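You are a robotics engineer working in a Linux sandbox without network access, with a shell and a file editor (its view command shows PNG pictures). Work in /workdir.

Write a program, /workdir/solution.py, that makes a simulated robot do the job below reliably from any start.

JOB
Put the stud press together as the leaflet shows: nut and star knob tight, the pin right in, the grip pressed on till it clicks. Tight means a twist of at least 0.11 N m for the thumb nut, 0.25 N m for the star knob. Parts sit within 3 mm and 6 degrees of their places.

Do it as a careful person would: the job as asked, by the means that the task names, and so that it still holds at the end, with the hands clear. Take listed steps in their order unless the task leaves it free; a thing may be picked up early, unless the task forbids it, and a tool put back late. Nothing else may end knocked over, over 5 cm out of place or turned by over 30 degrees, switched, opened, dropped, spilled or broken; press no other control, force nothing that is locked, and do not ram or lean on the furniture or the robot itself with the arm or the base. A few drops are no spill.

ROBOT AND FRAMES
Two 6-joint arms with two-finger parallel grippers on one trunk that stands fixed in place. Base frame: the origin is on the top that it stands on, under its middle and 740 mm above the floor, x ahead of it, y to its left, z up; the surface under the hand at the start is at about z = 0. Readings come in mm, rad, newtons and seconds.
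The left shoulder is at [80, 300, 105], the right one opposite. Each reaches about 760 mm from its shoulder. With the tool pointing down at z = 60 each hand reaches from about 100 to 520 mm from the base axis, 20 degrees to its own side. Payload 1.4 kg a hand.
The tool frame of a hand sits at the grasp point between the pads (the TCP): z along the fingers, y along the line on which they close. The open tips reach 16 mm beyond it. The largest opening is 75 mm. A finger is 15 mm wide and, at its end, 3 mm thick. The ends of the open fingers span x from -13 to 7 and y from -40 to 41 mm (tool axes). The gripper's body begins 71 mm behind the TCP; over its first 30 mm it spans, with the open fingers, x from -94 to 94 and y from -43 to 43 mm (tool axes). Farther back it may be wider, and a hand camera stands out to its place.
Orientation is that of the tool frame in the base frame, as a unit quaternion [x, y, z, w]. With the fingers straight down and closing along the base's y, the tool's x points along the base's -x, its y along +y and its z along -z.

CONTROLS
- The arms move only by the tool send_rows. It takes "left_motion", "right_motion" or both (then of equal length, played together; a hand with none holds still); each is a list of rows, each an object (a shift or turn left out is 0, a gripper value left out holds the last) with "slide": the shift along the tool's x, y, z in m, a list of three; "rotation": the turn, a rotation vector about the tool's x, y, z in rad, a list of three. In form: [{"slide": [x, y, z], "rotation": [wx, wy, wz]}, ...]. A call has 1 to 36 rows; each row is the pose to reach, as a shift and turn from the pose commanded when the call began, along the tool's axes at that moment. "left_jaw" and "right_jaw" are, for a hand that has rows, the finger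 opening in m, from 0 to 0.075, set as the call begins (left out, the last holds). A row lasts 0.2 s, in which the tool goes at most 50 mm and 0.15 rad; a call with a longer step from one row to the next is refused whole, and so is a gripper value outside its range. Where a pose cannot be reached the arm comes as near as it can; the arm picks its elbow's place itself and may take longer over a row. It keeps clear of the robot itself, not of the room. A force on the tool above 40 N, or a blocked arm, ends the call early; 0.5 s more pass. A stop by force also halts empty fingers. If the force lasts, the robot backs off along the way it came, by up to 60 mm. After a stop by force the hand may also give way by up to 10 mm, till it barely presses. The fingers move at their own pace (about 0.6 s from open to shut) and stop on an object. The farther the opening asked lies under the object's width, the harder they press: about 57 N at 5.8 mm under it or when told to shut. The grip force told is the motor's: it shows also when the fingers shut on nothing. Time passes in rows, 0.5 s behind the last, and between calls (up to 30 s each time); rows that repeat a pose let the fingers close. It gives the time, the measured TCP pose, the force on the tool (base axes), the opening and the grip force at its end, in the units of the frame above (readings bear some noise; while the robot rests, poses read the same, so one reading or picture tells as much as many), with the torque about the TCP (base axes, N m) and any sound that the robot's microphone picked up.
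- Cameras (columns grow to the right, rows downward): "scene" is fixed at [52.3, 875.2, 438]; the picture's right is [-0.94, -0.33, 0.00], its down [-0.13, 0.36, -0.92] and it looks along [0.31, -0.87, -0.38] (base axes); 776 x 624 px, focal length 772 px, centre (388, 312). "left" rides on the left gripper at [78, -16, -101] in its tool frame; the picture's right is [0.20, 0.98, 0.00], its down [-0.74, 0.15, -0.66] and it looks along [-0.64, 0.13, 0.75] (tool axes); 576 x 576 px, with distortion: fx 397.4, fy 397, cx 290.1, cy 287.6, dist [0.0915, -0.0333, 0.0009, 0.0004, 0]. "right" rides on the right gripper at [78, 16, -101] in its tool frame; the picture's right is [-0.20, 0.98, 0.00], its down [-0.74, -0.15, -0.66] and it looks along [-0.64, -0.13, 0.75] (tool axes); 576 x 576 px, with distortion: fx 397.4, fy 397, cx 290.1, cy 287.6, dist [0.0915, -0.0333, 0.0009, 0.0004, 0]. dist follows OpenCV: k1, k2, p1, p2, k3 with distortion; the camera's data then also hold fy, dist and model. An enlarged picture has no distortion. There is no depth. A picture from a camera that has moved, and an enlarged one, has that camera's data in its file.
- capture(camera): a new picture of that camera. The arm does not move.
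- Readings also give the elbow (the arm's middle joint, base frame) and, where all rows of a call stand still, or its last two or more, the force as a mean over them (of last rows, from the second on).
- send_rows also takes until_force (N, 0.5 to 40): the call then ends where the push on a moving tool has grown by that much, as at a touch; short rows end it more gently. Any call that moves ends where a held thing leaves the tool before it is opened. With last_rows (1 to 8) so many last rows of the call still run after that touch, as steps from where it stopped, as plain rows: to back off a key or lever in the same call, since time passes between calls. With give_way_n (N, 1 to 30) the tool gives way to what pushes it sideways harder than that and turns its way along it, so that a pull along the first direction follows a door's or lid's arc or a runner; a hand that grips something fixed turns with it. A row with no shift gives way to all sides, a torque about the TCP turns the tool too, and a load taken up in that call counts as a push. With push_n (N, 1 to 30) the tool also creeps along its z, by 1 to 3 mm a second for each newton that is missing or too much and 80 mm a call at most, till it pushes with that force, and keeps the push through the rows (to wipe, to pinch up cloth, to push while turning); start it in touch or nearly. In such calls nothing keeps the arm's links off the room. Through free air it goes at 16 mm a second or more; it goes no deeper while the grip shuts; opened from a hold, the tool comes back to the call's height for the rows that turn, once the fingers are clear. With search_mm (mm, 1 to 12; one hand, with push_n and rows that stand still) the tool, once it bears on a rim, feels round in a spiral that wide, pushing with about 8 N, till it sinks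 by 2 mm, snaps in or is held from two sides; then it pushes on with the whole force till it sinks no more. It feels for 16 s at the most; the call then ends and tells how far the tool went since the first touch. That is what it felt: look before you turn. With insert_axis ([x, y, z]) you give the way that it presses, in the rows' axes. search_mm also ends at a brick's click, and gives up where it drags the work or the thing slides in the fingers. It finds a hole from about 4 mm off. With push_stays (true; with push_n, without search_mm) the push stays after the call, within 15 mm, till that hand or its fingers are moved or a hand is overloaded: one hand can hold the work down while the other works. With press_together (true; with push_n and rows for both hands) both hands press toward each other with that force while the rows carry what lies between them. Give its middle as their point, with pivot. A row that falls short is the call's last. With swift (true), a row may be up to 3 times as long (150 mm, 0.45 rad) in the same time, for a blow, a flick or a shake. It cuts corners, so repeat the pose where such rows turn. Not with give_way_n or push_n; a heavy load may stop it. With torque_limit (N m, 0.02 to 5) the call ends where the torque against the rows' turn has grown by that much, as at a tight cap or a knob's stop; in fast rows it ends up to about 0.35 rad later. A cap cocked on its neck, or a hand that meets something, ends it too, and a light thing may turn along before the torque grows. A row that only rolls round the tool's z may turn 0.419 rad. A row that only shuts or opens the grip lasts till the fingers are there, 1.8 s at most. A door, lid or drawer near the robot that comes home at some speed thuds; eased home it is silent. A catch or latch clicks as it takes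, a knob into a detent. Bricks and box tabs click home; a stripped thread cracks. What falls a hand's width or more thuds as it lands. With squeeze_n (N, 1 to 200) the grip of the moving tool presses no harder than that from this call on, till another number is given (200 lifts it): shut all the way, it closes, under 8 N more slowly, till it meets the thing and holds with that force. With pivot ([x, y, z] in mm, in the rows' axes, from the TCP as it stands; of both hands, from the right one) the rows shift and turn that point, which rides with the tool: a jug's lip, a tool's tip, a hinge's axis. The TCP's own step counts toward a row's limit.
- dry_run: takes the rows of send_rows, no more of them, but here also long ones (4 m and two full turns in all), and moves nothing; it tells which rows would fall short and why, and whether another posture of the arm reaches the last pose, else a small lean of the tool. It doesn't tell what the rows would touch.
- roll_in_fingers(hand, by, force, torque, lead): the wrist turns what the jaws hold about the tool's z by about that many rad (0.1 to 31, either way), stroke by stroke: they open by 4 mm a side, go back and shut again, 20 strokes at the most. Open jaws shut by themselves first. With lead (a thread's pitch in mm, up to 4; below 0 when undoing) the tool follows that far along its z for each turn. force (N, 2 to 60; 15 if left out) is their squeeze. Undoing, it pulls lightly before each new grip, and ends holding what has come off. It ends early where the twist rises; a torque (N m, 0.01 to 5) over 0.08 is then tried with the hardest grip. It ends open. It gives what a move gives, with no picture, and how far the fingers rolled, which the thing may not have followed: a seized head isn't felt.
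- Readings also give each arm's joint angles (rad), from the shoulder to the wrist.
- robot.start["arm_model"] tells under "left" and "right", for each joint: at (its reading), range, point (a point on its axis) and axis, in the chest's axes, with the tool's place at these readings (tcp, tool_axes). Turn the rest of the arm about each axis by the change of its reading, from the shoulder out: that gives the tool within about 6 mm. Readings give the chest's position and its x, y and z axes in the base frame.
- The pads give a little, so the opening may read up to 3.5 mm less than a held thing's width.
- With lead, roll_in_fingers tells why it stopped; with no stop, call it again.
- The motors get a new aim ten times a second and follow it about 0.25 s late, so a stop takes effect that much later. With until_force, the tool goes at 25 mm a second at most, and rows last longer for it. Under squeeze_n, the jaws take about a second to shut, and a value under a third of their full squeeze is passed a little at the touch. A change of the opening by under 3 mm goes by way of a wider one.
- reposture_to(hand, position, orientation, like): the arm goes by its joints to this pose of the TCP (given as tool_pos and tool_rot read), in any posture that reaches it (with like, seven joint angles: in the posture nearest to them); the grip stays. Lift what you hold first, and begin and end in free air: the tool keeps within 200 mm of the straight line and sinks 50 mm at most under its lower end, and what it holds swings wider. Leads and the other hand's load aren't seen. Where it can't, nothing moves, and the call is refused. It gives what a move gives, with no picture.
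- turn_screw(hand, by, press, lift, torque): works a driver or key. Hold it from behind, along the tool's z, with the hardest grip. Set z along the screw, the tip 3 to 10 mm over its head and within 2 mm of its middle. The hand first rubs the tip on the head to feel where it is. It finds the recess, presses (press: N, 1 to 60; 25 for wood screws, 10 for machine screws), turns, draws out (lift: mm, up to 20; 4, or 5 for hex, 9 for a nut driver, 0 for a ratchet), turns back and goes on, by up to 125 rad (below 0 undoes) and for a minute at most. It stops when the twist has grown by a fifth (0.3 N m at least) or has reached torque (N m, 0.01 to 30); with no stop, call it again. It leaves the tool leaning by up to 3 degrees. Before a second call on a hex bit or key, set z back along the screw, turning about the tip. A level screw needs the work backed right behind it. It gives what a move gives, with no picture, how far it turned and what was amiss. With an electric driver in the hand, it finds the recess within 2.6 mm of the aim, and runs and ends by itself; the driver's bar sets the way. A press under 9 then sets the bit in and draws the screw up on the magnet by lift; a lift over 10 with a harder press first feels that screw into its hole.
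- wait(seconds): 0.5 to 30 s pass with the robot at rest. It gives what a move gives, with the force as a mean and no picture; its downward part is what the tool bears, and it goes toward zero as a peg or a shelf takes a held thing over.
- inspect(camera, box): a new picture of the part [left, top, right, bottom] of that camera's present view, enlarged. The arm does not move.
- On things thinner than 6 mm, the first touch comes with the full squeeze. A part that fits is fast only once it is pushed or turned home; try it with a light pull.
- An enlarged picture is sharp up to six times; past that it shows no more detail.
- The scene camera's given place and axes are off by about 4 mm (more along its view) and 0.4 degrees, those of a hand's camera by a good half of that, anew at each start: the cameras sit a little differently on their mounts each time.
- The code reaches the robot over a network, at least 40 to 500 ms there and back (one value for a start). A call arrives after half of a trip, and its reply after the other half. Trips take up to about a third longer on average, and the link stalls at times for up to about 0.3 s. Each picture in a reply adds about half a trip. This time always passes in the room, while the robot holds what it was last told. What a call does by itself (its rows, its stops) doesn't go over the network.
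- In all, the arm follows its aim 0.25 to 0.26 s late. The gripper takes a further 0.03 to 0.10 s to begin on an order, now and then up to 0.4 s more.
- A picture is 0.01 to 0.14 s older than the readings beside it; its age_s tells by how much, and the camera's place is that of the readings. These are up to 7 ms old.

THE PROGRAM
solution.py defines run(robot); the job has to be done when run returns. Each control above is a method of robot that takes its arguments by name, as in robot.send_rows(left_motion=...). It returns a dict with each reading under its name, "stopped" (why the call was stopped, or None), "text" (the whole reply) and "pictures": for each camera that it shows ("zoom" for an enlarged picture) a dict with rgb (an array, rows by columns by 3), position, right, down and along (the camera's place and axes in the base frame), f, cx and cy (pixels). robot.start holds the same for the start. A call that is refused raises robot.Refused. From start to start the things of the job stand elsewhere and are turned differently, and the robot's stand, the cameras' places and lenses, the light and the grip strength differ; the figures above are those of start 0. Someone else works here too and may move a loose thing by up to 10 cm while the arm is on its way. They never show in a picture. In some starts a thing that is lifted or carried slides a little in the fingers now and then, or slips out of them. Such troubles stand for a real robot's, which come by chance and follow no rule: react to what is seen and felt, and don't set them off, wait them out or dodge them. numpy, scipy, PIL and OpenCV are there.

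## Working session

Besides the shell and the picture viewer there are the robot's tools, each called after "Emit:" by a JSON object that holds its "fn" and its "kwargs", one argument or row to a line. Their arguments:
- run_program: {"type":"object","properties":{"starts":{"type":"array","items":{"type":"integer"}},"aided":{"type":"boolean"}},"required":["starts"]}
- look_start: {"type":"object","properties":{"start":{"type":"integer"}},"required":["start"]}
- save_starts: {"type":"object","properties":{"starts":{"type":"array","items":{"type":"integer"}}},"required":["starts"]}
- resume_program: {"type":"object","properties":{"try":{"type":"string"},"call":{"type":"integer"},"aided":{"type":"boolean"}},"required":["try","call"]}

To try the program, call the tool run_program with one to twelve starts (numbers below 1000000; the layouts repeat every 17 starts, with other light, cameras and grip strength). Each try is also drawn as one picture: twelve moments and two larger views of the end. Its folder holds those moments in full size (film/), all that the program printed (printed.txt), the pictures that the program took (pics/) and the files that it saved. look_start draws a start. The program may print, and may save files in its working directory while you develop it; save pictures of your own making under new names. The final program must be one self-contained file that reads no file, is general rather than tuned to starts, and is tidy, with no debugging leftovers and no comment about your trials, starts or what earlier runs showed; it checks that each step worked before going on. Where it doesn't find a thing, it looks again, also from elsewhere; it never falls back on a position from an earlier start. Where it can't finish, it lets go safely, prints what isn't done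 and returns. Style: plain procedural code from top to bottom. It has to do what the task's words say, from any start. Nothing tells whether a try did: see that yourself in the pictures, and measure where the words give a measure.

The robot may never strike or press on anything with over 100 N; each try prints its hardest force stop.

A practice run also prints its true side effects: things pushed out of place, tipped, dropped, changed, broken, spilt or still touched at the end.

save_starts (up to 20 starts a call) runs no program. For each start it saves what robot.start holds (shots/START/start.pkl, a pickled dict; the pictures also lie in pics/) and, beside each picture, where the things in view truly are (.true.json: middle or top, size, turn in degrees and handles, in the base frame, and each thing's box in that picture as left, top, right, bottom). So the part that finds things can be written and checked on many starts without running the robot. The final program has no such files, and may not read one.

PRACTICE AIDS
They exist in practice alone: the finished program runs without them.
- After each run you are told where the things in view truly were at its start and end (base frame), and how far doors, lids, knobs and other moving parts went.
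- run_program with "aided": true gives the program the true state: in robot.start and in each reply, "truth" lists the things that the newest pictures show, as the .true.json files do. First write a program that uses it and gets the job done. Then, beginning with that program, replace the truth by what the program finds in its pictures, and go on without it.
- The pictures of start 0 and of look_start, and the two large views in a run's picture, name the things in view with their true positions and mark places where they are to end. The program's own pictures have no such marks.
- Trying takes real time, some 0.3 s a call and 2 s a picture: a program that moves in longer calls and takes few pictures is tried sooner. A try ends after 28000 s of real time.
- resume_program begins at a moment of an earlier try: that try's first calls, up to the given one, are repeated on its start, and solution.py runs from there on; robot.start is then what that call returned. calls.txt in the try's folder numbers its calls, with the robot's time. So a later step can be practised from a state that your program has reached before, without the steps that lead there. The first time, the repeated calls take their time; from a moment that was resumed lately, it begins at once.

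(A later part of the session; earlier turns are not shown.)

```bash
cd /workdir && cat src/02_arm.py src/03_motion.py src/08_travel.py
```

```text
# ---------------------------------------------------------------- the arms' geometry

SHOULDER_OUT, SHOULDER_UP, UPPER_ARM, FOREARM, WRIST_LINK = 20.0, 105.0, 264.0, 252.3, 74.1
WRIST_TO_TCP = np.array([44.05, 0.0, 166.2])
JOINT_LOW = np.array([-2.4, -1.536, 0.12, -1.295, -1.45, -2.059])
JOINT_HIGH = np.array([2.4, 2.059, 2.814, 1.776, 1.45, 2.059])
PARK = np.array([0, -0.7, 1.66, 1.54, 0, 0])
PLAY = np.array([0.11, 0.06, 0.1, 0.11, 0.09, 0.0]) * DEG
STIFFNESS = np.array([75, 75, 75, 9.7, 10, 9.7])

# An arm's errors: shift and turn of its foot, joint offsets, shift and turn of its camera, sag per N m.
FOOT, OFFSETS, MOUNT, SAG = slice(0, 6), slice(6, 12), slice(12, 18), slice(18, 22)
ERROR_USUAL = np.r_[0, 0, 0, 0, -1.0, np.zeros(13), 0.05, 0.07, 0.23, 0.87] * DEG
ERROR_SPREAD = np.r_[10, 10, 3, np.array([0.3, 0.5, 0.5, 0.3, 1, 1, 3, 3, 3]) * DEG,
                     3.0, 1.5, 3.5, np.array([0.2, 0.2, 0.2, 0.015, 0.02, 0.05, 0.1]) * DEG]


def chain(joints):
    """Tool pose and the points shoulder, elbow, wrist, wrist centre, in the frame of the arm's foot."""
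    joints = np.asarray(joints, float)
    pitch = np.cumsum(joints[..., 1:4], axis=-1)
    links = np.array([UPPER_ARM, FOREARM, WRIST_LINK])
    zero = np.zeros(joints.shape[:-1] + (1,))
    out = SHOULDER_OUT + np.concatenate([zero, np.cumsum(links * np.sin(pitch), axis=-1)], axis=-1)
    up = SHOULDER_UP + np.concatenate([zero, np.cumsum(links * np.cos(pitch), axis=-1)], axis=-1)
    points = np.stack([out * np.cos(joints[..., :1]), out * np.sin(joints[..., :1]), up], axis=-1)
    axes = (rot(joints[..., :1] * Z) @ rot(pitch[..., 2:] * Y)
            @ rot(joints[..., 4:5] * X) @ rot(joints[..., 5:] * Z))
    return pose(points[..., 3, :] + axes @ WRIST_TO_TCP, axes), points


def wrapped(angle):
    return (angle + np.pi) % (2 * np.pi) - np.pi


def unchain(tool):
    """Joint angles for tool poses in the frame of the arm's foot; out of reach, the elbow comes out straight."""
    axes = tool[..., :3, :3]
    centre = tool[..., :3, 3] - axes @ WRIST_TO_TCP
    turret = np.arctan2(centre[..., 1], centre[..., 0])
    local = rot(-turret[..., None] * Z) @ axes
    pitch = np.arctan2(local[..., 0, 2], local[..., 2, 2])
    sway = -np.arcsin(np.clip(local[..., 1, 2], -1, 1))
    roll = np.arctan2(local[..., 1, 0], local[..., 1, 1])
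    out = np.hypot(centre[..., 0], centre[..., 1]) - SHOULDER_OUT - WRIST_LINK * np.sin(pitch)
    up = centre[..., 2] - SHOULDER_UP - WRIST_LINK * np.cos(pitch)
    elbow = np.arccos(np.clip((out ** 2 + up ** 2 - UPPER_ARM ** 2 - FOREARM ** 2) / (2 * UPPER_ARM * FOREARM), -1, 1))
    shoulder = np.arctan2(out, up) - np.arctan2(FOREARM * np.sin(elbow), UPPER_ARM + FOREARM * np.cos(elbow))
    return np.stack([turret, shoulder, elbow, wrapped(pitch - shoulder - elbow), sway, roll], axis=-1)


def joint_errors(errors, joints):
    """How far the joints truly stand from their readings: their offsets, and play and sag under the arm's weight."""
    upright = np.array(joints, float)
    upright[..., 0] = 0
    tool, points = chain(upright)
    hand = apply(tool, [-44.0, 0.0, -100.0])
    shoulder, elbow, wrist, centre = np.moveaxis(points[..., 0], -1, 0)
    at_wrist = 0.8 * (centre - wrist) + 0.7 * (hand[..., 0] - wrist)
    at_elbow = at_wrist + 2.0 * (wrist - elbow)
    at_shoulder = at_elbow + 3.2 * (elbow - shoulder)
    sideways = -0.7 * hand[..., 1] * np.cos(upright[..., 1:4].sum(axis=-1))
    result = np.zeros_like(upright) + errors[OFFSETS]
    load = 9.8e-3 * np.stack([at_shoulder, at_elbow, at_wrist, sideways], axis=-1)
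    result[..., 1:5] += errors[SAG] * load + PLAY[1:5] * np.tanh(load / [0.6, 0.3, 0.05, 0.05])
    return result


def true_chain(arm, joints, errors=None):
    """Where the tool and the arm's joints truly are at these joint readings."""
    errors = arm.errors if errors is None else errors
    foot = nudged(arm.foot, errors[FOOT])
    tool, points = chain(joints + joint_errors(errors, joints))
    return foot @ tool, apply(foot, points)


def joints_for(arm, tool):
    """The joint readings at which the tool truly has these poses."""
    joints = unchain(inverse(nudged(arm.foot, arm.errors[FOOT])) @ tool)
    return joints - joint_errors(arm.errors, joints - joint_errors(arm.errors, joints))


def joint_room(joints):
    """How far the joint nearest to one of its ends is from it."""
    return np.minimum(joints - JOINT_LOW, JOINT_HIGH - joints).min(axis=-1)


def yielding(joints, point, force):
    """How far the soft joints trail their command while the hand exerts a force at a point of the tool's frame."""
    places = apply(chain(joints[..., None, :] + 1e-3 * np.eye(7, 6, -1))[0], point)
    return (places[..., 1:, :] - places[..., :1, :]) @ force / STIFFNESS


def camera_pose(arm, joints, errors=None):
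    errors = arm.errors if errors is None else errors
    return true_chain(arm, joints, errors)[0] @ nudged(arm.mount, errors[MOUNT])


def told_tool(reply, hand):
    return pose(reply[hand + "_tool_pos"], Rotation.from_quat(reply[hand + "_tool_rot"]).as_matrix())


def told_camera(picture):
    axes = np.array([picture["right"], picture["down"], picture["along"]]).T
    return pose(picture["position"], Rotation.from_matrix(axes).as_matrix())


def new_arm(start, hand):
    """An arm: aim is the pose that it was last told, meant the joint readings that this was to bring about."""
    foot = pose(np.r_[start["arm_model"][hand]["point"][0][:2], 0])
    joints = unchain(inverse(foot) @ told_tool(start, hand))
    mount = inverse(told_tool(start, hand)) @ told_camera(start["pictures"][hand])
    return Record(name=hand, foot=foot, mount=mount, errors=ERROR_USUAL.copy(), joints=joints, motors=joints,
                  aim=told_tool(start, hand), meant=joints, trim=np.zeros(6), bias=np.zeros(6), run_up=None,
                  tool=None, force=np.zeros(3), torque=np.zeros(3), gap=75.0,
                  holds=None, grasp=None, width=0.0, stays=False, booked=[], reserved=[], came=[PARK])


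def note_joints(arm, joints):
    arm.joints, arm.tool = joints, true_chain(arm, joints)[0]
    if arm.holds:
        arm.holds.pose = arm.tool @ arm.grasp


def take_readings(cell, reply):
    """Notes what a reply tells of both arms. The turret trails its motor by its play."""
    for arm in cell.arms.values():
        arm.motors = unchain(inverse(arm.foot) @ told_tool(reply, arm.name))
        turret, *rest = arm.motors + arm.bias
        note_joints(arm, np.r_[np.clip(arm.joints[0], turret - PLAY[0], turret + PLAY[0]), rest])
        arm.force = np.array(reply.get(arm.name + "_mean force", reply[arm.name + "_ft_force"]))
        arm.torque = np.array(reply[arm.name + "_torque"])
        arm.gap = reply[arm.name + "_finger_gap"]
        arm.squeeze = reply[arm.name + "_grip_force"]  #DEV
    return reply
# ---------------------------------------------------------------- moving

RUN_UP = np.array([0.6, 1.0, 1.0, 0.8, 0.7, 0.7]) * DEG


def told_pose(arm, joints):
    """The tool pose that the robot reads, and is to be told, at these joint readings."""
    return arm.foot @ chain(joints)[0]


def send(cell, arm, aims, jaw=None, **options):
    """Rows through these told poses, in as many calls as it takes. Tells whether a torque limit ended them.

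    Any other stop is trouble, and so is a lost part.
    """
    if jaw is not None:
        options[arm.name + "_jaw"] = float(np.clip(jaw, 0, 75)) / 1000
    for first in range(0, len(aims), 36):
        steps = inverse(arm.aim) @ np.array(aims[first:first + 36])
        rows = [{"slide": (step[:3, 3] / 1000).tolist(), "rotation": rotvec(step).tolist()} for step in steps]
        reply = take_readings(cell, cell.robot.send_rows(**{arm.name + "_motion": rows}, **options))
        arm.aim = last = np.array(aims[first + len(rows) - 1])
        heard = reply["text"].partition("heard:")[2].partition("\n")[0]
        cell.clicked = "snap" in heard or "click" in heard or cell.clicked and "pop" not in heard
        if reply["stopped"] or "out of reach" in reply["text"]:
            log('STOP', arm.name, reply["stopped"], arm.force, reply["text"][-200:] if not reply["stopped"] else '')  #DEV
            arm.aim, arm.meant = told_tool(reply, arm.name), arm.joints
        record(arm)  #DEV
        for each in cell.arms.values():
            if each.holds and each.gap < 0.1 * each.width:
                lost, each.holds, each.stays = each.holds, None, False
                lost.pose, lost.fitted = None, False
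                raise Trouble(f"the {lost.name} slipped out of the fingers")
        if reply["stopped"] and "torque_limit" in options and norm(arm.force) < 20:
            return "left the tool" not in reply["stopped"]
        if reply["stopped"] or "leant on" in reply["text"] or norm((arm.aim - last)[:3, 3]) > 10:
            arm.trim = np.zeros(6)
            raise Trouble(f"the {arm.name} arm fell short: {reply['stopped'] or 'it can go no farther'}")
    return False


def line(start, goal, pace):
    """Poses along the straight way, so many mm a row at the most."""
    step = difference(goal, start)
    count = int(max(norm(step[:3]) / pace, norm(step[3:]) / min(0.12, pace / 60))) + 1
    return nudged(start, np.outer(np.arange(1, count + 1) / count, step))


def trace(cell, arm, joints, push=np.zeros(3), **options):
    """Goes through these joint readings, a row each, bearing the load and pushing with it or with the fingertips."""
    lead = arm.trim + yielding(joints, arm.grasp[:3, 3] if arm.holds else 12 * Z, push)
    if arm.holds:
        lead += yielding(joints, apply(arm.grasp, arm.holds.shape.middle), arm.holds.weight * Z)
    aims, arm.meant = told_pose(arm, np.clip(joints + lead, JOINT_LOW, JOINT_HIGH)), joints[-1]
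    arm.joints = [arm.joints, *joints[abs(joints[:, 0] - joints[-1, 0]) > 0.45 * DEG]][-1]
    return send(cell, arm, [*line(arm.aim, aims[0], 6.0), *aims[1:], aims[-1], aims[-1]], **options)


def recentre(arm):
    """In free air an empty hand's command lies where the tool is read to be; mends the bookkeeping where it has drifted."""
    off = difference(told_pose(arm, arm.motors), arm.aim)
    share = np.repeat([1 if norm(off[:3]) > 4 else 0.2, 1 if norm(off[3:]) > 1.5 * DEG else 0.15], 3)
    arm.aim = nudged(arm.aim, off * share)


def swing(cell, arm, goal, **options):
    """Takes all joints to these readings together, starting and ending gently."""
    joints, arm.trim = np.linspace(arm.joints, goal, 400), np.zeros(6)
    way = told_pose(arm, joints)
    strides, pace = inverse(way[:-1]) @ way[1:], 25.0 if arm.holds else 38.0
    effort = np.r_[0, np.cumsum(np.maximum(norm(strides[:, :3, 3]) / pace, norm(rotvec(strides)) / 0.12))]
    count = int(effort[-1]) + 3
    speed = np.minimum(1, np.minimum(np.arange(1, count + 1), np.arange(count, 0, -1)) / 3)
    marks = np.searchsorted(effort, np.cumsum(speed)[:-1] / speed.sum() * effort[-1])
    trace(cell, arm, joints[[*marks, -1, -1]], **options)
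    if not arm.holds and norm(arm.force) < 6:
        recentre(arm)


def slide(cell, arm, goal, pace=6.0, **options):
    """Goes straight to a true tool pose."""
    trace(cell, arm, joints_for(arm, line(true_chain(arm, arm.meant)[0], goal, pace)), **options)


def run_up(arm, goal, way):
    """Rows of joint offsets that come in along the way with every joint in motion, so that friction and play repeat."""
    here = joints_for(arm, goal)
    rate = joints_for(arm, shifted(goal, way)) - here
    extra = np.sign(rate) * np.maximum(RUN_UP - abs(10 * rate), 0)
    dip = max(((goal - true_chain(arm, here + extra)[0]) @ arm.grasp)[:3, 3] @ way, 0)
    far = rate * (10 + dip)
    return np.array([far, far, far + extra, far + extra, *np.outer([10, 7.5, 5, 2.5, 0], rate)])


def settle(cell, arm, goal, within, tries=4):
    """Goes to a true tool pose in free air, and takes out what the soft joints leave at the TCP or a held part's tip."""
    tip = arm.grasp if arm.holds else np.eye(4)
    for _ in range(tries):
        slide(cell, arm, goal)
        miss = difference(goal @ tip, arm.tool @ tip)
        log('    settle', miss[:3], miss[3:] / DEG)  #DEV
        if norm(miss[:3]) < within and norm(miss[3:]) < (0.5 + within) * DEG:
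            break
        correct(arm, goal, 0.8)


def correct(arm, goal, share):
    """Lets the command lead by a share of what the tool misses a pose by. Friction alone never calls for much."""
    arm.trim = arm.trim + share * (joints_for(arm, goal) - arm.joints)
    if np.any(abs(arm.trim) > [0.04, 0.05, 0.05, 0.12, 0.12, 0.12]):
        arm.trim = np.zeros(6)
        raise Trouble(f"something is in the {arm.name} hand's way")


def jaws(cell, arm, opening, squeeze=200.0):
    """Sets the fingers and waits till they are there."""
    send(cell, arm, [arm.aim] * (6 if opening == 0 else 3), opening, squeeze_n=float(squeeze))


def let_go(cell, arm, gap):
    """Takes the strain off the hand and opens the fingers."""
    arm.holds, arm.stays, arm.trim = None, False, np.zeros(6)
    trace(cell, arm, arm.motors[None])
    jaws(cell, arm, gap)
# ---------------------------------------------------------------- keeping clear of things

JOINT_LEVER = np.array([400, 400, 300, 220, 170, 90])


def placed_balls(frames, balls):
    centres = apply(frames, balls[:, :3])
    return np.concatenate([centres, np.broadcast_to(balls[:, 3:], centres.shape[:-1] + (1,))], axis=-1)


def hand_pieces(cell, arm, tool, gap):
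    """The hand as (shape, pose): its two fingers, its body and its camera."""
    half = np.multiply.outer(gap, Y / 2)
    return [(cell.shapes["finger"], tool @ pose(half)), (cell.shapes["thumb"], tool @ pose(-half)),
            (cell.shapes["palm"], tool), (cell.shapes["camera"], tool @ arm.mount)]


def arm_balls(cell, arm, joints, gap, load=None):
    """Balls that cover the forearm, the wrist, the hand and its load, (shape, grasp), for each row of joints."""
    tool, points = true_chain(arm, joints)
    pieces = hand_pieces(cell, arm, tool, gap) + ([(load[0], tool @ load[1])] if load else [])
    elbow, wrist, centre = points[:, 1], points[:, 2], points[:, 3]
    outward = (tool[:, :3, :3] @ rot(-joints[:, 5:] * Z))[:, :, 0]
    links = [(elbow + (wrist - elbow) * share, 58 - 12 * share) for share in np.linspace(0, 1, 7)]
    links += [(centre - 35 * outward, 40), (centre - 62 * outward, 42), ((centre + wrist) / 2 - 45 * outward, 48)]
    links = np.stack([np.c_[place, np.full(len(joints), radius)] for place, radius in links], axis=1)
    return np.concatenate([placed_balls(frames, shape.balls) for shape, frames in pieces] + [links], axis=1)


def load_of(arm):
    return (arm.holds.shape, arm.grasp) if arm.holds else None


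def standing_things(cell, without=()):
    """The things whose places are known and that no hand holds."""
    without = [*without, *(arm.holds.name for arm in cell.arms.values() if arm.holds)]
    return [thing for thing in cell.things.values() if thing.pose is not None and thing.name not in without]


def new_space(points, balls, walls):
    """Points, balls and the planes of walls to keep clear of, the balls sorted by size."""
    sizes = np.digitize(balls[:, 3], [5, 12, 22, 38, 50])
    return Record(tree=cKDTree(points), planes=np.r_[[(0, 0, -1, 0)], walls],
                  balls=[(balls[sizes == size, 3].max(), cKDTree(balls[sizes == size, :3])) for size in np.unique(sizes)])


def surroundings(cell, arm, without=(), alone=False, postures=()):
    """What an arm has to keep clear of; alone, the other arm is taken to be parked unless it has to stay."""
    points = np.concatenate([cell.clutter] + [apply(thing.pose, thing.shape.skin) for thing in standing_things(cell, without)])
    other = cell.arms[OTHER[arm.name]]
    posts = [(0, 0, z, 45) for z in range(0, 800, 50)] + [(*other.foot[:2, 3], z, 65) for z in (30, 100)]
    posts += [(*arm.foot[:2, 3], z, 45) for z in (20, 60, 100)]
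    joints = PARK if alone and not other.stays else other.joints
    load = load_of(other) if other.holds and other.holds.name not in without else None
    balls = arm_balls(cell, other, np.array([joints, *other.booked, *postures]), other.gap, load)
    return new_space(points, np.r_[balls.reshape(-1, 4), posts], cell.walls)


def ball_clearance(space, balls, reach=22.0):
    """For each row of balls, how far they all are from the bench and the surroundings, up to the reach."""
    radii = balls[0, :, 3]
    result = np.full(len(balls), reach)
    for plane in space.planes:
        result = np.minimum(result, -(balls[..., :3] @ plane[:3] + plane[3] + radii).max(axis=1))
    for low, high in ((20, 60), (8, 20), (0, 8)):
        rows, columns = np.nonzero((result > -8)[:, None] & (radii > low) & (radii <= high))
        away = space.tree.query(balls[rows, columns, :3], distance_upper_bound=high + reach)[0]
        for radius, tree in space.balls:
            away = np.minimum(away, tree.query(balls[rows, columns, :3], distance_upper_bound=radius + high + reach)[0] - radius)
        np.minimum.at(result, rows, away - radii[columns])
    return result


def clearance(cell, space, arm, joints, gap, load=None):
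    """For each row of joints, how far the arm is from the surroundings, and its hand from its own upper arm.

    The wrist also has to keep away from the turret's axis, where the turret would swing round.
    """
    joints = np.atleast_2d(joints)
    balls, points = arm_balls(cell, arm, joints, gap, load), true_chain(arm, joints)[1]
    upper, ways = unit(points[:, 1:2] - points[:, :1]), balls[:, :-10, :3] - points[:, :1]
    ways = ways - upper * np.clip(np.sum(ways * upper, axis=-1, keepdims=True), 0, UPPER_ARM)
    wrist_out = chain(joints * (np.arange(6) > 0))[1][:, 3, 0]
    return np.min([ball_clearance(space, balls), (norm(ways) - balls[:, :-10, 3]).min(axis=1) - 50, wrist_out - 26], axis=0)


def find_route(cell, arm, goal, gap):
    """Joint readings to go through to the goal, with room to spare wherever its ends allow; None if there are none.

    A tree of clear ways is grown from each end till the two meet.
    """
    space, load = surroundings(cell, arm), load_of(arm)
    ends = np.array([arm.joints, goal])
    at_ends, places = clearance(cell, space, arm, ends, gap, load), true_chain(arm, ends)[0][:, :3, 3]

    def grow(tree, target, margin):
        path = tree[np.argmin(norm(([path[-1] for path in tree] - target) * JOINT_LEVER))]
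        way = np.linspace(path[-1], target, int(norm((target - path[-1]) * JOINT_LEVER) / 11) + 3)
        gone = cdist(true_chain(arm, way)[0][:, :3, 3], places)
        wanted = np.minimum((at_ends - 1.5 + 0.12 * np.maximum(gone - 15, 0)).min(axis=1), margin)
        free = clearance(cell, space, arm, way, gap, load) > wanted
        tree.append([*path, target if free.all() else way[int(0.8 * free.argmin())]])
        return free.all()

    trees = [[ends[0]]], [[ends[1]]]
    for count, scatter, margin in ((40, 0.6, 18), (100, 1.2, 15), (200, 1.6, 11), (400, 1.6, 7)):
        vias = ends[0] + (ends[1] - ends[0]) * np.clip(RANDOM.uniform(-0.5, 1.5, (count, 1)), 0, 1)
        vias += scatter * RANDOM.uniform(0.1, 1, (count, 1)) * RANDOM.normal(
            [0, -0.3, -0.1, 0.1, 0, 0], [0.15, 0.25, 0.3, 0.3, 0.3, 0.5], (count, 6))
        for k, via in enumerate([ends[0], *np.clip(vias, JOINT_LOW + 0.03, JOINT_HIGH - 0.03)]):
            one, two = trees[k % 2], trees[1 - k % 2]
            grow(one, via, margin)
            if grow(two, one[-1][-1], margin):
                stops, route, at = trees[0][-1] + trees[1][-1][-2::-1], [], 0
                while at < len(stops) - 1:
                    at = next(to for to in range(len(stops) - 1, at, -1) if to == at + 1 or grow([[stops[at]]], stops[to], 16))
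                    route.append(stops[at])
                return route
    return None


def travel(cell, arm, goal, gap=None, route=None):
    """Takes the arm to these joint readings by a clear way; an empty hand opens to the gap as it goes."""
    route = find_route(cell, arm, goal, max(arm.gap, gap or 0)) if route is None else route
    if route is None:
        raise Trouble(f"the {arm.name} arm has no clear way")
    for corner in route:
        swing(cell, arm, corner, jaw=None if gap is None or abs(gap - arm.gap) < 1.5 else gap)
        arm.came.append(corner)


def park(cell, arm):
    """Takes an arm out of the way, unless it has to stay where it is."""
    if not arm.stays and norm(arm.joints - PARK) > 0.1:
        travel(cell, arm, PARK)


def retreat(cell, arm):
    """Takes an arm back to where it last stood in free air; an empty hand opens a little first."""
    free = true_chain(arm, arm.came[-1])[0]
    if not arm.stays and norm((free - arm.tool)[:3, 3]) > 5:
        if not arm.holds:
            let_go(cell, arm, arm.gap + 7)
        if norm((free - arm.tool)[:3, 3]) < 130:
            slide(cell, arm, free)
        else:
            swing(cell, arm, arm.came[-1])
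```

```bash
cd /workdir && sed -n 570,670p runs/017_start31/log.txt | grep -v ' pic ' | tr -s ' ' | cut -c1-200
```

```text
[1501] feed 0 21.03 [-0.78 -0.15 21.03 -0.27 0.06 -0.11] [1.83 0.27 0.26]
[1503] feed 0 11.62 [-0.53 -0.09 11.62 -0.27 0.07 -0.11] [1.01 0.6 0.06]
[1504] feed 0 2.30 [-0.27 0.03 2.3 -0.24 0.12 -0.24] [ 0.56 0. -0.24]
[1505] feed 0 -0.95 [-0.01 0.03 -0.95 -0.2 -0.02 -0.16] [ 0.37 0.41 -0.51]
[1511] anchor right 0.76 417.02 [-0.72 0.72 -1. ]
[1511] anchor left 0.76 539.65 [-0.03 0.02 -0.38]
[1512] seated ram match 0.86 [-0.52 0.22 0.12] [-0.06 0.21 -0.52 0.08 -0.09 0.35]
[1513] SNAP before lever call 747 t 1920.30 cpu 159.06
[1526] close pin 2 match 0.80 0.00 [ -0.73 -0.43 1.19 -0.02 0.01 -10.23] [363.9 50.36 1.27]
[1534] reserve [inf, 3.4, inf, 4.2, 3.5, 5.2, 8.0, 4.2, inf]
[1570] close lever 2 match 0.71 0.00 [-0.21 0.41 1.45 -0.09 -0.01 -0.17] [ 160.97 -205.95 17.1 ]
[1570] plan lever 8.16 pick_up left 0
[1578] settle [-0.94 -0.89 2.53] [-0.05 0.14 -0.09]
[1579] settle [ 0.21 -0.79 2.43] [-0.05 0.15 -0.08]
[1580] settle [ 1.05 -1.44 2.78] [-0.13 -0.11 -0.03]
[1581] settle [ 1.31 0.78 -0.85] [ 0.16 -0.13 0.27]
[1582] hover lever left match 0.86 265.73 [-1.18 0.03 0.01 -0. -0. -0.03]
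[1582] STOP left None [-1.1 1.7 0.5] 19]
right_elbow: [-90.9, -301.9, 305.9]
left joints allow a turn about the tool's z of: [0.0, -2.094]
chest position: [0.1, -0.0, 105.0]
chest axes: [[1.0, 0.0, 0.0], [0.0, 1.0, 0.0], [0.0, 0.0, 1.0]]
[1582] TROUBLE the left arm fell short: it can go no farther
[1583] SNAP before lever call 771 t 2001.10 cpu 181.40
[1590] reserve [inf, 3.4, inf, 4.2, 3.5, 5.2, 8.0, 4.2, inf]
[1617] close lever 2 match 0.64 0.00 [-0.29 -1.59 -1.64 -0.11 -0.01 0.12] [ 160.67 -207.55 15.46]
[1617] plan lever 8.42 pick_up left 0
[1622] settle [-0.88 0.32 -0.94] [ 0.05 -0.03 0.16]
[1623] hover lever left match 0.65 254.63 [ 1.33 -0.51 0.01 -0. -0. -0.08]
[1623] STOP left None [-0.1 0.1 0.8] 019]
right_elbow: [-90.9, -301.9, 305.9]
left joints allow a turn about the tool's z of: [0.0, -1.92]
chest position: [0.1, -0.0, 105.0]
chest axes: [[1.0, 0.0, 0.0], [0.0, 1.0, 0.0], [0.0, 0.0, 1.0]]
[1623] TROUBLE the left arm fell short: it can go no farther
[1624] SNAP before lever call 786 t 2051.40 cpu 193.38
[1631] reserve [inf, 3.4, inf, 4.2, 3.5, 5.2, 8.0, 4.2, inf]
[1675] close lever 1 match 0.68 0.00 [ 0.7 0.9 0.76 -0. -0. 0.03] [ 161.38 -206.65 16.22]
[1675] plan lever 8.55 pick_up left 0
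[1689] settle [-0.96 -0.77 2.77] [-0.31 0.03 -0.07]
[1689] settle [-0.72 -0.42 1.75] [-0.42 -0.02 -0.04]
[1690] settle [-0.28 0.68 1.21] [-0.04 -0.14 0.05]
[1691] hover lever left match 0.74 259.06 [ 0.02 -0.75 0.02 -0.01 -0. -0.21]
[1692] STOP left None [-1. 2. 0.2] 017]
right_elbow: [-90.9, -301.9, 305.9]
left joints allow a turn about the tool's z of: [0.0, -1.92]
chest position: [0.1, -0.0, 105.0]
chest axes: [[1.0, 0.0, 0.0], [0.0, 1.0, 0.0], [0.0, 0.0, 1.0]]
[1692] TROUBLE the left arm fell short: it can go no farther
[1693] SNAP before lever call 798 t 2114.50 cpu 229.25
[1699] reserve [inf, 3.4, inf, 4.2, 3.5, 5.2, 8.0, 4.2, inf]
[1715] close lever 2 match 0.63 0.00 [-0.41 -1.84 -1.43 -0.04 0.01 -0.04] [ 160.96 -208.49 14.8 ]
[1715] plan lever 8.73 pick_up left 0
[1719] STOP left None [ 0.8 -0.4 0. ] 17]
right_elbow: [-90.9, -301.9, 305.9]
left joints allow a turn about the tool's z of: [0.0, -2.094]
chest position: [0.1, -0.0, 105.0]
chest axes: [[1.0, 0.0, 0.0], [0.0, 1.0, 0.0], [0.0, 0.0, 1.0]]
[1719] settle [-1.24 -0.02 -1.53] [0.2 0.02 0.08]
[1719] STOP left None [ 0.9 -0.6 0.7] 17]
right_elbow: [-90.9, -301.9, 305.9]
left joints allow a turn about the tool's z of: [0.0, -2.094]
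chest position: [0.1, -0.0, 105.0]
chest axes: [[1.0, 0.0, 0.0], [0.0, 1.0, 0.0], [0.0, 0.0, 1.0]]
[1720] settle [-1.24 -0.02 -1.43] [0.2 0.02 0.08]
[1720] STOP left None [0.2 0.6 0.2] 17]
right_elbow: [-90.9, -301.9, 305.9]
left joints allow a turn about the tool's z of: [0.0, -2.094]
chest position: [0.1, -0.0, 105.0]
chest axes: [[1.0, 0.0, 0.0], [0.0, 1.0, 0.0], [0.0, 0.0, 1.0]]
[1720] settle [-1.24 -0.02 -1.43] [0.2 0.02 0.08]
[1721] STOP left None [1.1 0.1 1.3] 17]
right_elbow: [-90.9, -301.9, 305.9]
left joints allow a turn about the tool's z of: [0.0, -2.094]
chest position: [0.1, -0.0, 105.0]
chest axes: [[1.0, 0.0, 0.0], [0.0, 1.0, 0.0], [0.0, 0.0, 1.0]]
[1721] settle [-1.24 -0.03 -1.33] [0.2 0.02 0.08]
[1722] hover lever left match 0.57 251.38 [ 0.96 -0.89 0.01 -0. -0. -0.08]
[1723] STOP left None [ 0.2 -0.8 0.5] 17]
right_elbow: [-90.9, -301.9, 305.9]
left joints allow a turn about the tool's z of: [0.0, -2.094]
chest position: [0.1, -0.0, 105.0]
chest axes: [[1.0, 0.0, 0.0], [0.0, 1.0, 0.0], [0.0, 0.0, 1.0]]
[1723] TROUBLE the left arm fell short: it can go no farther
```

```bash
cd /workdir && grep -n -i "out of reach" runs/017_start31/replies.txt | cut -c1-600 | head -8; n=$(grep -n -i "out of reach" runs/017_start31/replies.txt | head -1 | cut -d: -f1); sed -n "$((n-3)),$((n+28))p" runs/017_start31/replies.txt | cut -c1-300; grep -h -i "out of reach" runs/017_start33/replies.txt | cut -c1-500
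```

```text
13142:left hand out of reach, approached as far as the arm can: row 3 (row 3: the arm would meet the other arm; short by 4.0 mm and 0.0 rad)
13421:left hand out of reach, approached as far as the arm can: row 1 (row 1: the arm would meet the other arm; short by 5.0 mm and 0.0 rad)
13652:left hand out of reach, approached as far as the arm can: row 2 (row 2: the arm would meet the other arm; short by 7.0 mm and 0.0 rad)
13860:left hand out of reach, approached as far as the arm can: row 1 (row 1: the arm would meet the other arm; short by 4.0 mm and 0.0 rad)
13882:left hand out of reach, approached as far as the arm can: row 1 (row 1: the arm would meet the other arm; short by 3.0 mm and 0.017 rad)
13904:left hand out of reach, approached as far as the arm can: row 1 (row 1: the arm would meet the other arm; short by 5.0 mm and 0.017 rad)
13926:left hand out of reach, approached as far as the arm can: row 2 (row 2: the arm would meet the other arm; short by 5.0 mm and 0.017 rad)
13950:left hand out of reach, approached as far as the arm can: row 1 (row 1: the arm would meet the other arm; short by 5.0 mm and 0.0 rad)
left_grip_force: 0.1
left_joint angles: [1.41, 0.602, 0.0, 1.504, 0.124, 1.567, 0.023]
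left_elbow: [86.9, 133.1, 323.2]
left hand out of reach, approached as far as the arm can: row 3 (row 3: the arm would meet the other arm; short by 4.0 mm and 0.0 rad)
right_tool_pos: [225.4, -298.6, 231.0]
right_tool_rot: [0.004, 0.949, 0.0, 0.316]
right_ft_force: [0.6, 0.9, -0.2]
right_torque: [-0.01, 0.0, -0.03]
right_finger_gap: 30.7
right_grip_force: 0.0
right_joint angles: [0.014, -0.705, 0.0, 1.911, 1.292, 1.583, 0.019]
right_elbow: [-90.9, -301.9, 305.9]
left joints allow a turn about the tool's z of: [0.0, -2.094]
chest position: [0.1, -0.0, 105.0]
chest axes: [[1.0, 0.0, 0.0], [0.0, 1.0, 0.0], [0.0, 0.0, 1.0]]
# 770 wait {'seconds': 0.5} 
t: 1999.8
left_tool_pos: [150.2, -266.6, 67.6]
left_tool_rot: [0.574, 0.69, -0.29, 0.331]
left_ft_force: [-0.4, 1.3, 0.4]
left_mean force: [-0.15, 1.31, 0.17]
left_torque: [0.0, -0.03, 0.03]
left_finger_gap: 31.4
left_grip_force: 0.1
left_joint angles: [1.41, 0.602, 0.0, 1.504, 0.124, 1.567, 0.023]
left_elbow: [86.9, 133.1, 323.2]
right_tool_pos: [225.4, -298.6, 231.0]
right_tool_rot: [0.004, 0.949, 0.0, 0.316]
right_ft_force: [0.0, 0.0, 0.1]
right_mean force: [-0.25, 0.25, -0.23]
right_torque: [0.0, -0.03, -0.01]
right_finger_gap: 30.7
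right hand out of reach, approached as far as the arm can: row 4 (row 4: the arm would meet the robot's body; short by 8.0 mm and 0.017 rad)
```

```bash
cd /workdir && cat src/11_planning.py src/12_handling.py src/14_job.py
```

```text
# ---------------------------------------------------------------- the steps, and choosing grasps for them

def new_step(title, host, seat, way, depth, hands=HANDS, caught=2.5, short=0.0, push=6.0, twist=0.0, pitch=0.0):
    """A part's place on its host and the way out of it.

    Along that way it first meets the press at depth, counts as caught from there on, and is let go so far short.
    Then come the hardest push and, for a thread, the twist to tighten it with and its pitch.
    """
    return Record(**locals())


STEPS = {
    "die": new_step("the lower die in the base", "base", pose([BORE_X, 0, BED - 10]), Z, 10),
    "guide": new_step("the edge guide on its stud", "base", pose([STUD_X, 0, BED]), Z, 13, caught=1.3),
    "nut": new_step("the thumb nut tight", "base", pose([STUD_X, 0, BED + 4]), Z, 9,
                    caught=7.0, push=3, twist=0.2, pitch=1.0),
    "head": new_step("the head on the column", "base", pose([0, 0, SHOULDER]), Z, 38.5, push=9),
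    "knob": new_step("the star knob tight", "base", pose([0, 0, SHOULDER + HEAD_HEIGHT]), Z, 10,
                     caught=8.2, push=3, twist=0.35, pitch=1.25),
    "spring": new_step("the spring over the bore", "head", pose([BORE_X, 0, HEAD_HEIGHT]), Z, 0),
    "ram": new_step("the ram through the spring", "head", pose([BORE_X, 0, HEAD_HEIGHT - 74]), Z, 100),
    "lever": new_step("the lever in its fork", "head", pose([PIVOT_X, 0, PIVOT_Z]) @ turn(Y, -11.5 * DEG), Z, 24,
                      ["right"], caught=4.0, push=1.5),
    "pin": new_step("the pin right in", "head", pose([PIVOT_X, 17.5, PIVOT_Z]) @ turn(X, np.pi / 2), -Y, 30,
                    ["left"], caught=9.0, short=5.0, push=13),
    "grip": new_step("the grip clicked on", "lever", pose([COLLAR, 0, 0]) @ turn(Y, np.pi / 2), X, 41.7,
                     caught=18.0, push=30),
}
HOVER, BACK = 18.0, 36.0
SPARE, LEAVE = 14.0, 8.0
REGRASP_COST = 3.0


def seat_of(cell, thing):
    """A part's place and the way out of it, in the base frame."""
    step = STEPS[thing.name]
    host = cell.things[step.host].pose
    return host @ step.seat @ thing.spin, host[:3, :3] @ step.way


def off_seat(cell, thing):
    """How far a part is out of its place along the way, how far beside that line, and by what angle it is askew."""
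    seat, way = seat_of(cell, thing)
    miss = difference(thing.pose, seat)
    askew = norm(miss[3:]) if len(thing.turns) == 1 else angle_between(thing.pose[:3, 2], seat[:3, 2])
    return miss[:3] @ way, norm(np.cross(miss[:3], way)), askew


def on_press(cell, thing):
    """Whether a part is in its place or on its way into it."""
    if not thing.handled or not cell.things[STEPS[thing.name].host].fitted:
        return False
    out, beside, askew = off_seat(cell, thing)
    return -20 < out < STEPS[thing.name].depth + 5 and beside < 10 and askew < 0.5


def lift_for(cell, thing):
    """The shift that frees a lying part of the press, its holder or its neighbours."""
    if on_press(cell, thing):
        return seat_of(cell, thing)[1] * (STEPS[thing.name].depth + HOVER - off_seat(cell, thing)[0])
    low, block = apply(thing.pose, thing.shape.corners)[:, 2].min(), cell.things["block"].pose
    by_block = block is not None and norm((block - thing.pose)[:2, 3]) < 90
    return Z * (max(52 - low, 25) if by_block else 30)


def handling_costs(cell, arm, space, tools, gaps, lead):
    """What it costs to take or leave a part with each of these tool poses; infinite where it can't be done.

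    The open hand comes and goes along its own axis, the shut one along the lead.
    """
    flat, gaps = tools.reshape(-1, 4, 4), np.broadcast_to(gaps, tools.shape[:-2]).ravel()
    costs, left = np.full(len(flat), np.inf), np.flatnonzero(apply(flat, box((-94, 8), (-43, 43), [-70]))[..., 2].min(axis=1) > 8)
    room, free = np.full(len(flat), np.inf), np.full(len(flat), np.inf)
    stages = [flat, flat @ pose(-BACK * Z), shifted(flat, lead)]
    for stage in stages:
        room[left] = np.minimum(room[left], joint_room(joints_for(arm, stage[left])))
        left = left[room[left] > 0.025]
    for stage, extra in zip(stages, (0, 2, 1)):
        for first in range(0, len(left), 300):
            rows = left[first:first + 300]
            free[rows] = np.minimum(free[rows], clearance(cell, space, arm, joints_for(arm, stage[rows]), gaps[rows]) - extra)
        left = left[free[left] > -1.5]
    costs[left] = np.interp(free[left], [-1.5, 0.5, 6], [6, 1.4, 0]) + np.interp(room[left], [0.025, 0.07, 0.25], [5, 1.1, 0])
    return costs.reshape(tools.shape[:-2])


def seat_options(cell, arm, thing, grasps):
    """For each grasp and each way that the part may be turned in its place: the cost of fitting it, and the tool pose.

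    The fingers had best point along the way in, and the camera should look past the part.
    """
    step, (seat, way) = STEPS[thing.name], seat_of(cell, thing)
    turns = turn(Z, np.arange(0, 360, 15) * DEG) if step.twist else thing.turns
    tools = seat @ turns @ inverse(grasps.poses)[:, None]
    costs = np.full(tools.shape[:2], np.inf)
    if arm.name in step.hands:
        space = surroundings(cell, arm, [thing.name], True, cell.arms[OTHER[arm.name]].reserved)
        costs = handling_costs(cell, arm, space, shifted(tools, way * step.short), grasps.widths[:, None] + LEAVE,
                               way * (step.depth + HOVER - step.short))
    if step.twist:
        sums = np.cumsum([np.roll(costs, k, axis=1) for k in range(9)], axis=0)
        costs = np.min([sums[k] / (k + 1) + 8 / k - 1 for k in range(2, 9)], axis=0)
    costs += np.interp(angle_between((tools @ arm.mount)[..., :3, 3] - apply(seat, thing.shape.middle), way), [0.2, 0.45], [3, 0])
    return costs + grasps.costs[:, None] + (1.5 if step.twist else 0.8) * angle_between(tools[..., :3, 2], -way) ** 2, tools


def lying_options(cell, arm, thing, grasps, places, lead):
    """For each lying pose and grasp: the cost of taking or leaving the part, turned in the best way, and the tool pose."""
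    turns, closing = thing.turns, grasps.poses[0, 1]
    if len(turns) == ROUND:
        places = places @ turn(Z, np.arctan2(places[:, 2, 1], places[:, 2, 0]) - np.arctan2(closing[1], closing[0]))
        turns = turns[::2] if len(places) * len(grasps.costs) > 500 else turns
    tools = places[:, None, None] @ turns @ inverse(grasps.poses)[:, None]
    level = abs(tools[..., 2, 1]) < 0.55
    gaps, costs = np.broadcast_to(grasps.widths[:, None] + SPARE, level.shape), np.full(level.shape, np.inf)
    costs[level] = handling_costs(cell, arm, surroundings(cell, arm, [thing.name], alone=True), tools[level], gaps[level], lead)
    costs += 6 * tools[..., 2, 1] ** 2 + 0.3 * angle_between(tools[..., :3, 2], -Z) ** 2 + 0.5 * grasps.costs[:, None]
    best = costs.argmin(axis=2)
    return costs.min(axis=2), tools[*np.indices(best.shape), best]


def steady(shape, rest):
    """Whether a shape that is set down in this pose is safe from toppling."""
    corners = apply(rest, shape.corners)
    return apply(rest, shape.middle)[2] < 4.5 * norm(corners[corners[:, 2] < 0.3, :2]).max()


def free_places(cell, thing, count):
    """Poses in which the part could be put down on an empty stretch of the bench."""
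    others = [apply(other.pose, other.shape.skin) for other in standing_things(cell, [thing.name])]
    taken = cKDTree(np.concatenate([cell.clutter, *others])[:, :2])
    now = thing.pose[2, :3] if len(thing.turns) == 1 else thing.pose[2, 2] * Z
    odds = np.array([3.0 if rest[2, 2] > 0.99 or rest[2, :3] @ now > 0.95 else 1.0 for rest in thing.rests])
    odds, places = odds * [steady(thing.shape, rest) for rest in thing.rests], []
    for k in RANDOM.choice(len(odds), count, p=odds / odds.sum()):
        spots = RANDOM.uniform([170, -400], [480, 400], (40, 2))
        room = np.minimum(taken.query(spots)[0] - thing.shape.radius, 65)
        best = np.argmax(room - 0.06 * abs(spots[:, 1]))
        if room[best] > 15:
            places.append(pose([*spots[best], 0]) @ turn(Z, RANDOM.uniform(0, 2 * np.pi)) @ thing.rests[k])
    return np.array(places).reshape(-1, 4, 4)


def side_by_side(cell, giver, thing, given):
    """The cost of passing a part from each of the given grasps to each grasp of the other hand, and the latter turned best."""
    def balls(arm, grasps, gaps):
        return np.concatenate([placed_balls(frames, shape.balls[::2]) for shape, frames in hand_pieces(cell, arm, inverse(grasps), gaps)], axis=-2)

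    taken = thing.grasps.poses[:, None] @ thing.turns[::6 if len(thing.turns) == ROUND else 1]
    theirs, room = balls(cell.arms[OTHER[giver.name]], taken, thing.grasps.widths[:, None] + LEAVE), []
    for own in balls(giver, given.poses, given.widths + 0.5 * LEAVE):
        away, nearest = cKDTree(own[:, :3]).query(theirs[..., :3], distance_upper_bound=70)
        room.append((away - np.r_[own[:, 3], 0][nearest] - theirs[..., 3]).min(axis=-1))
    costs = np.interp(np.max(room, axis=2), [3, 6, 13], [4, 2, 0], left=np.inf)
    return costs + REGRASP_COST, taken[np.arange(len(taken)), np.argmax(room[0], axis=1)]


def make_plan(cell, thing, count):
    """For each hand and grasp, the cost of getting the part from there to its place.

    On the way it may be put down in so many trial places and, if it is long or these are many, be handed over.
    """
    grasps, places = thing.grasps, free_places(cell, thing, count)
    values = {arm.name: seat_options(cell, arm, thing, grasps)[0].min(axis=1) for arm in cell.arms.values()}
    lying = {arm.name: lying_options(cell, arm, thing, grasps, places, 30 * Z)[0]
             + (np.inf if arm.holds and arm.holds is not thing else 0) for arm in cell.arms.values()}
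    passing = (thing.shape.radius > 85 or count > 50) and all(arm.holds is thing or not arm.holds for arm in cell.arms.values())
    if passing and thing.pairs is None:
        thing.pairs = side_by_side(cell, cell.arms["left"], thing, grasps)[0]
    for _ in range(4):
        onward = REGRASP_COST + np.minimum(*[(lying[hand] + values[hand]).min(axis=1) for hand in HANDS])
        for hand in HANDS:
            values[hand] = np.minimum(values[hand], (lying[hand] + onward[:, None]).min(axis=0, initial=np.inf))
            if passing:
                passed = (thing.pairs if hand == "left" else thing.pairs.T) + values[OTHER[hand]]
                values[hand] = np.minimum(values[hand], passed.min(axis=1) + grasps.costs)
    return Record(values=values, places=places, onward=onward, passing=passing)


def meeting_pose(cell, giver, grasp, width):
    """A pose of the held part, high in the air, at which the other hand can take it with this grasp; or None."""
    taker, count = cell.arms[OTHER[giver.name]], 6000
    places = pose(RANDOM.uniform([220, -200, 150], [450, 200, 380], (count, 3)), Rotation.random(count, RANDOM).as_matrix())
    places = places @ pose(-giver.holds.shape.middle)
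    stages, room = pose(np.outer([0, -BACK], Z)), np.full(count, np.inf)
    for arm, held in ((giver, giver.grasp), (taker, grasp)):
        for stage in stages:
            room = np.minimum(room, joint_room(joints_for(arm, places @ inverse(held) @ stage)))
            places, room = places[room > 0.1], room[room > 0.1]
    spaces = [surroundings(cell, arm, [giver.holds.name], alone=True) for arm in (giver, taker)]
    for place in places[np.argsort(-room)][:60]:
        giving, taking = joints_for(giver, place @ inverse(giver.grasp) @ stages), joints_for(taker, place @ inverse(grasp) @ stages)
        between = new_space(np.zeros((1, 3)), arm_balls(cell, giver, giving, giver.width + LEAVE).reshape(-1, 4), cell.walls)
        if (clearance(cell, spaces[0], giver, giving, 75.0, load_of(giver)).min() > 21
                and clearance(cell, spaces[1], taker, taking, 75.0).min() > 21
                and clearance(cell, between, taker, taking, width + LEAVE).min() > 1.5):
            return place
    return None
# ---------------------------------------------------------------- taking, passing on and putting down


def measure_grasp(cell, arm, views):
    """Finds how the part lies in the fingers; it may have slid or swung between the pads."""
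    thing, axes = arm.holds, arm.tool[:3, :3]
    sights = sights_of(cell, thing, views)
    shifts, swings = ([2, 1, 2], [0.3, 4, 0.3]) if len(views) > 1 else ([1, 0.1, 1], [0.05, 3, 0.05])
    swings = axes * swings * DEG
    spread = np.block([[axes * shifts, np.cross(swings.T, (thing.pose - arm.tool)[:3, 3]).T], [np.zeros((3, 3)), swings]])
    match, place = refit(thing, sights, spread)
    log('  grasp', thing.name, len(views), 'match', match, difference(inverse(arm.tool) @ place, arm.grasp) / [1, 1, 1, DEG, DEG, DEG], 'gap', arm.gap)  #DEV
    show(cell, 'grasp', sights, thing, place)  #DEV
    if match > 0.25:
        arm.grasp, thing.pose = inverse(arm.tool) @ place, place


def take_hold(cell, arm, thing, grasp, width):
    """From in front of a part: makes sure that it is still there, goes in and shuts the fingers on it."""
    giver = cell.arms[OTHER[arm.name]]
    settle(cell, arm, thing.pose @ inverse(grasp) @ pose(-BACK * Z), 1.5)
    views = [look(cell, each, outline_of(thing)) for each in (arm, giver) if each is arm or each.holds is thing]
    sights = sights_of(cell, thing, views)
    place = fit_shape(thing.shape, thing.pose, sights, loose(2, 1) if len(views) > 1 else loose(2, 1, 0.02, 0.01))
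    match, length = edge_match(thing.shape, place, sights)
    log('  hover', thing.name, arm.name, 'match', match, length, difference(place, thing.pose) / [1, 1, 1, DEG, DEG, DEG])  #DEV
    show(cell, 'hover', sights, thing, place)  #DEV
    if match < 0.3 and length > 15:
        raise Trouble(f"the {thing.name} is no longer where it was")
    settle(cell, arm, place @ inverse(grasp) @ pose(-2 * Z), 1.0, 3)
    slide(cell, arm, place @ inverse(grasp))
    jaws(cell, arm, 0)
    log('  shut', arm.gap, 'of', width, arm.squeeze, difference(arm.tool, place @ inverse(grasp)) / [1, 1, 1, DEG, DEG, DEG])  #DEV
    if not max(width - 6, 0.1 * width) < arm.gap < width + 3:
        back_off(cell, arm, width + SPARE)
        raise Trouble(f"the fingers missed the {thing.name}")
    arm.holds, arm.grasp, arm.width = thing, grasp, width


def back_off(cell, arm, gap):
    """Lets go and draws the hand back along its axis."""
    let_go(cell, arm, gap)
    slide(cell, arm, arm.tool @ pose(-BACK * Z))
    arm.came.append(arm.meant)


def pick_up(cell, arm, thing, tool, width):
    lift = lift_for(cell, thing)
    park(cell, cell.arms[OTHER[arm.name]])
    travel(cell, arm, joints_for(arm, tool @ pose(-BACK * Z)), width + SPARE)
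    thing.checked, thing.handled = False, True
    take_hold(cell, arm, thing, inverse(tool) @ thing.pose, width)
    goal = shifted(arm.tool, lift)
    slide(cell, arm, goal, 3.0)
    arm.came.append(arm.meant)
    settle(cell, arm, goal, 3.0)
    measure_grasp(cell, arm, [look(cell, arm, outline_of(thing))])


def put_down(cell, arm, tool):
    """Sets the held part on the bench, with the hand in about this pose."""
    place = tool @ arm.grasp
    park(cell, cell.arms[OTHER[arm.name]])
    travel(cell, arm, joints_for(arm, shifted(tool, 30 * Z)))
    settle(cell, arm, shifted(tool, 20 * Z), 1.5)
    measure_grasp(cell, arm, [look(cell, arm, outline_of(arm.holds))])
    settle(cell, arm, shifted(place, 5 * Z) @ inverse(arm.grasp), 1.0)
    slide(cell, arm, shifted(place, -2 * Z) @ inverse(arm.grasp), 1.5)
    thing = arm.holds
    back_off(cell, arm, arm.width + SPARE)
    thing.pose = place


def hand_over(cell, giver, place, grasp, width):
    taker, thing = cell.arms[OTHER[giver.name]], giver.holds
    park(cell, taker)
    travel(cell, giver, joints_for(giver, place @ inverse(giver.grasp)))
    measure_grasp(cell, giver, [look(cell, giver, outline_of(thing))])
    settle(cell, giver, place @ inverse(giver.grasp), 2.0)
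    travel(cell, taker, joints_for(taker, thing.pose @ inverse(grasp) @ pose(-BACK * Z)), width + SPARE)
    take_hold(cell, taker, thing, grasp, width)
    taker.came.append(taker.meant)
    back_off(cell, giver, giver.width + LEAVE)
    measure_grasp(cell, taker, [look(cell, arm, outline_of(thing)) for arm in (taker, giver)])


def holder_of(cell, thing):
    return next((arm for arm in cell.arms.values() if arm.holds is thing), None)


def present_grasp(arm):
    return Record(poses=arm.grasp[None], widths=np.array([arm.width]), costs=np.zeros(1))


def best_pick(cell, thing, plan):
    """The cheapest way to pick a lying part up: its cost, the move and the move's arguments."""
    options = []
    for arm in cell.arms.values():
        if not arm.holds:
            costs, tools = lying_options(cell, arm, thing, thing.grasps, thing.pose[None], lift_for(cell, thing))
            k = np.argmin(costs[0] + plan.values[arm.name])
            options.append((costs[0, k] + plan.values[arm.name][k], pick_up, (arm, thing, tools[0, k], thing.grasps.widths[k])))
    return min(options, key=lambda option: option[0])


def best_carry(cell, arm, plan, haste):
    """The cheapest thing to do with a held part: its cost, the move (None: fit it) and the move's arguments."""
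    thing, held = arm.holds, present_grasp(arm)
    costs, tools = seat_options(cell, arm, thing, held)
    options = [(costs.min() - haste, None, (arm, tools[0, costs.argmin()]))]
    if len(plan.places):
        costs, tools = lying_options(cell, arm, thing, held, plan.places, 30 * Z)
        k = np.argmin(costs[:, 0] + plan.onward)
        options.append((costs[k, 0] + plan.onward[k], put_down, (arm, tools[k, 0])))
    if plan.passing:
        costs, grasps = side_by_side(cell, arm, thing, held)
        values = costs[0] + plan.values[OTHER[arm.name]]
        for k in np.argsort(values)[:40]:
            grasp, width = grasps[k], thing.grasps.widths[k]
            if values[k] < min(option[0] for option in options) and (place := meeting_pose(cell, arm, grasp, width)) is not None:
                options.append((values[k], hand_over, (arm, place, grasp, width)))
    return min(options, key=lambda option: option[0])


def fetch(cell, thing):
    """Gets a part into a grasp in which it can be fitted. Gives the arm, and the tool's pose with the part in place."""
    plan = make_plan(cell, thing, 0)
    for moves in range(9):
        arm = holder_of(cell, thing)
        if not arm:
            locate(cell, thing)
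        for count in (24, 90, None):
            cost, move, arguments = best_carry(cell, arm, plan, 0.7 * moves) if arm else best_pick(cell, thing, plan)
            if count is None or cost < (np.inf if len(plan.places) > 24 else 16 if len(plan.places) else 11 if plan.passing else 7):
                break
            plan = make_plan(cell, thing, count)
        log(' plan', thing.name, cost, move and move.__name__, arguments[0].name, len(plan.places))  #DEV
        if not np.isfinite(cost):
            break
        if move is None:
            return arguments
        move(cell, *arguments)
    raise Trouble(f"no way was found to get the {thing.name} to its place")


def set_aside(cell, arm):
    """Puts what a hand holds on a free place of the bench, on an edge if it cannot be laid flat."""
    for tilt in (0.0, 0.2, 0.6):
        places = free_places(cell, arm.holds, 400)
        places = nudged(places, RANDOM.normal(size=(len(places), 6)) * [0, 0, 0, tilt, tilt, 0])
        places[:, 2, 3] -= apply(places, arm.holds.shape.corners)[..., 2].min(axis=1)
        costs, tools = lying_options(cell, arm, arm.holds, present_grasp(arm), places, 30 * Z)
        if np.isfinite(costs.min(initial=np.inf)):
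            return put_down(cell, arm, tools[costs.argmin(), 0])
    raise Trouble(f"there is no place to put the {arm.holds.name} down")
# ---------------------------------------------------------------- the job

PATIENCE = 7


def new_cell(robot):
    """All that is known of the robot and the bench."""
    start, shapes = robot.start, {**hand_shapes(), **press_shapes()}
    cell = Record(robot=robot, arms={hand: new_arm(start, hand) for hand in HANDS}, shapes=shapes, bench={},
                  lenses={hand: new_view(start["pictures"][hand], hand) for hand in HANDS},
                  things={name: new_thing(shapes, name) for name in THINGS}, clutter=np.zeros((1, 3)),
                  walls=np.array([(0, -1, 0, -500.0)]), clicked=False)
    take_readings(cell, start)
    return cell


def unfold(cell):
    """Lifts the hands from where they start."""
    for arm in cell.arms.values():
        swing(cell, arm, np.array([0, -0.2, 1.26, 1.6, 0, 0]), jaw=4)
        swing(cell, arm, PARK)


def get_bearings(cell, base):
    """Calibrates the arms, finds the things and measures the press's base."""
    views = survey(cell)
    if not calibrate(cell, views):
        raise Trouble("the pictures of the bench do not agree")
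    for view in views:
        arm = cell.arms[view.camera]
        view.screens = hand_pieces(cell, arm, true_chain(arm, view.joints)[0], view.gap)[:3]
    take_readings(cell, cell.robot.wait(seconds=0.5))
    keep(cell, 'survey', views)  #DEV
    search(cell, views, base)
    locate(cell, base)
    base.fitted = True


def clear_up(cell, empty_hands):
    """Gets the arms back into free air after trouble and, if need be, puts down what they hold."""
    take_readings(cell, cell.robot.wait(seconds=0.5))
    pin = cell.things["pin"]
    for arm in cell.arms.values():
        if empty_hands and arm.stays:
            if pin.pose is not None and not holder_of(cell, pin) and sits(cell, pin, 20):
                back_off(cell, arm, arm.width + SPARE)
            else:
                arm.stays = arm.holds.fitted = False
        retreat(cell, arm)
    for arm in cell.arms.values():
        if empty_hands and arm.holds:
            set_aside(cell, arm)


def attempt(cell, action, *arguments, tries=1):
    """Tells whether an action went through without trouble in so many tries."""
    for _ in range(tries):
        try:
            action(cell, *arguments)
            return True
        except (Trouble, cell.robot.Refused) as trouble:
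            print("Trouble:", trouble)
            log('TROUBLE', trouble)  #DEV
    return False


def run(robot):
    cell = resumed(robot)  #DEV
    if not cell:  #DEV
        cell = new_cell(Counted(robot))  #DEV
        attempt(cell, unfold, tries=2)  #DEV
    #FINAL cell = new_cell(robot)
    #FINAL attempt(cell, unfold, tries=2)
    actions = {"base": get_bearings, "nut": fit_threaded, "knob": fit_threaded, "lever": fit_lever, "pin": fit_pin,
               "grip": fit_grip}
    order = [cell.things[name] for name in ("base", *STEPS)]
    while (thing := next((thing for thing in order if not thing.fitted), None)) and thing.failures < PATIENCE:
        if thing.name not in PLAN: break  #DEV
        snapshot(cell, 'before ' + thing.name)  #DEV
        if not attempt(cell, actions.get(thing.name, fit_part), thing):
            thing.failures += 1
            attempt(cell, clear_up, thing.failures % 2 == 0, tries=3)
    attempt(cell, clear_up, True, tries=3)
    for arm in cell.arms.values():
        attempt(cell, park, arm, tries=3)
    missing = [STEPS[name].title for name in STEPS if not cell.things[name].fitted]
    print("Not done: " + ", ".join(missing) + "." if missing else "The press is put together.")
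```

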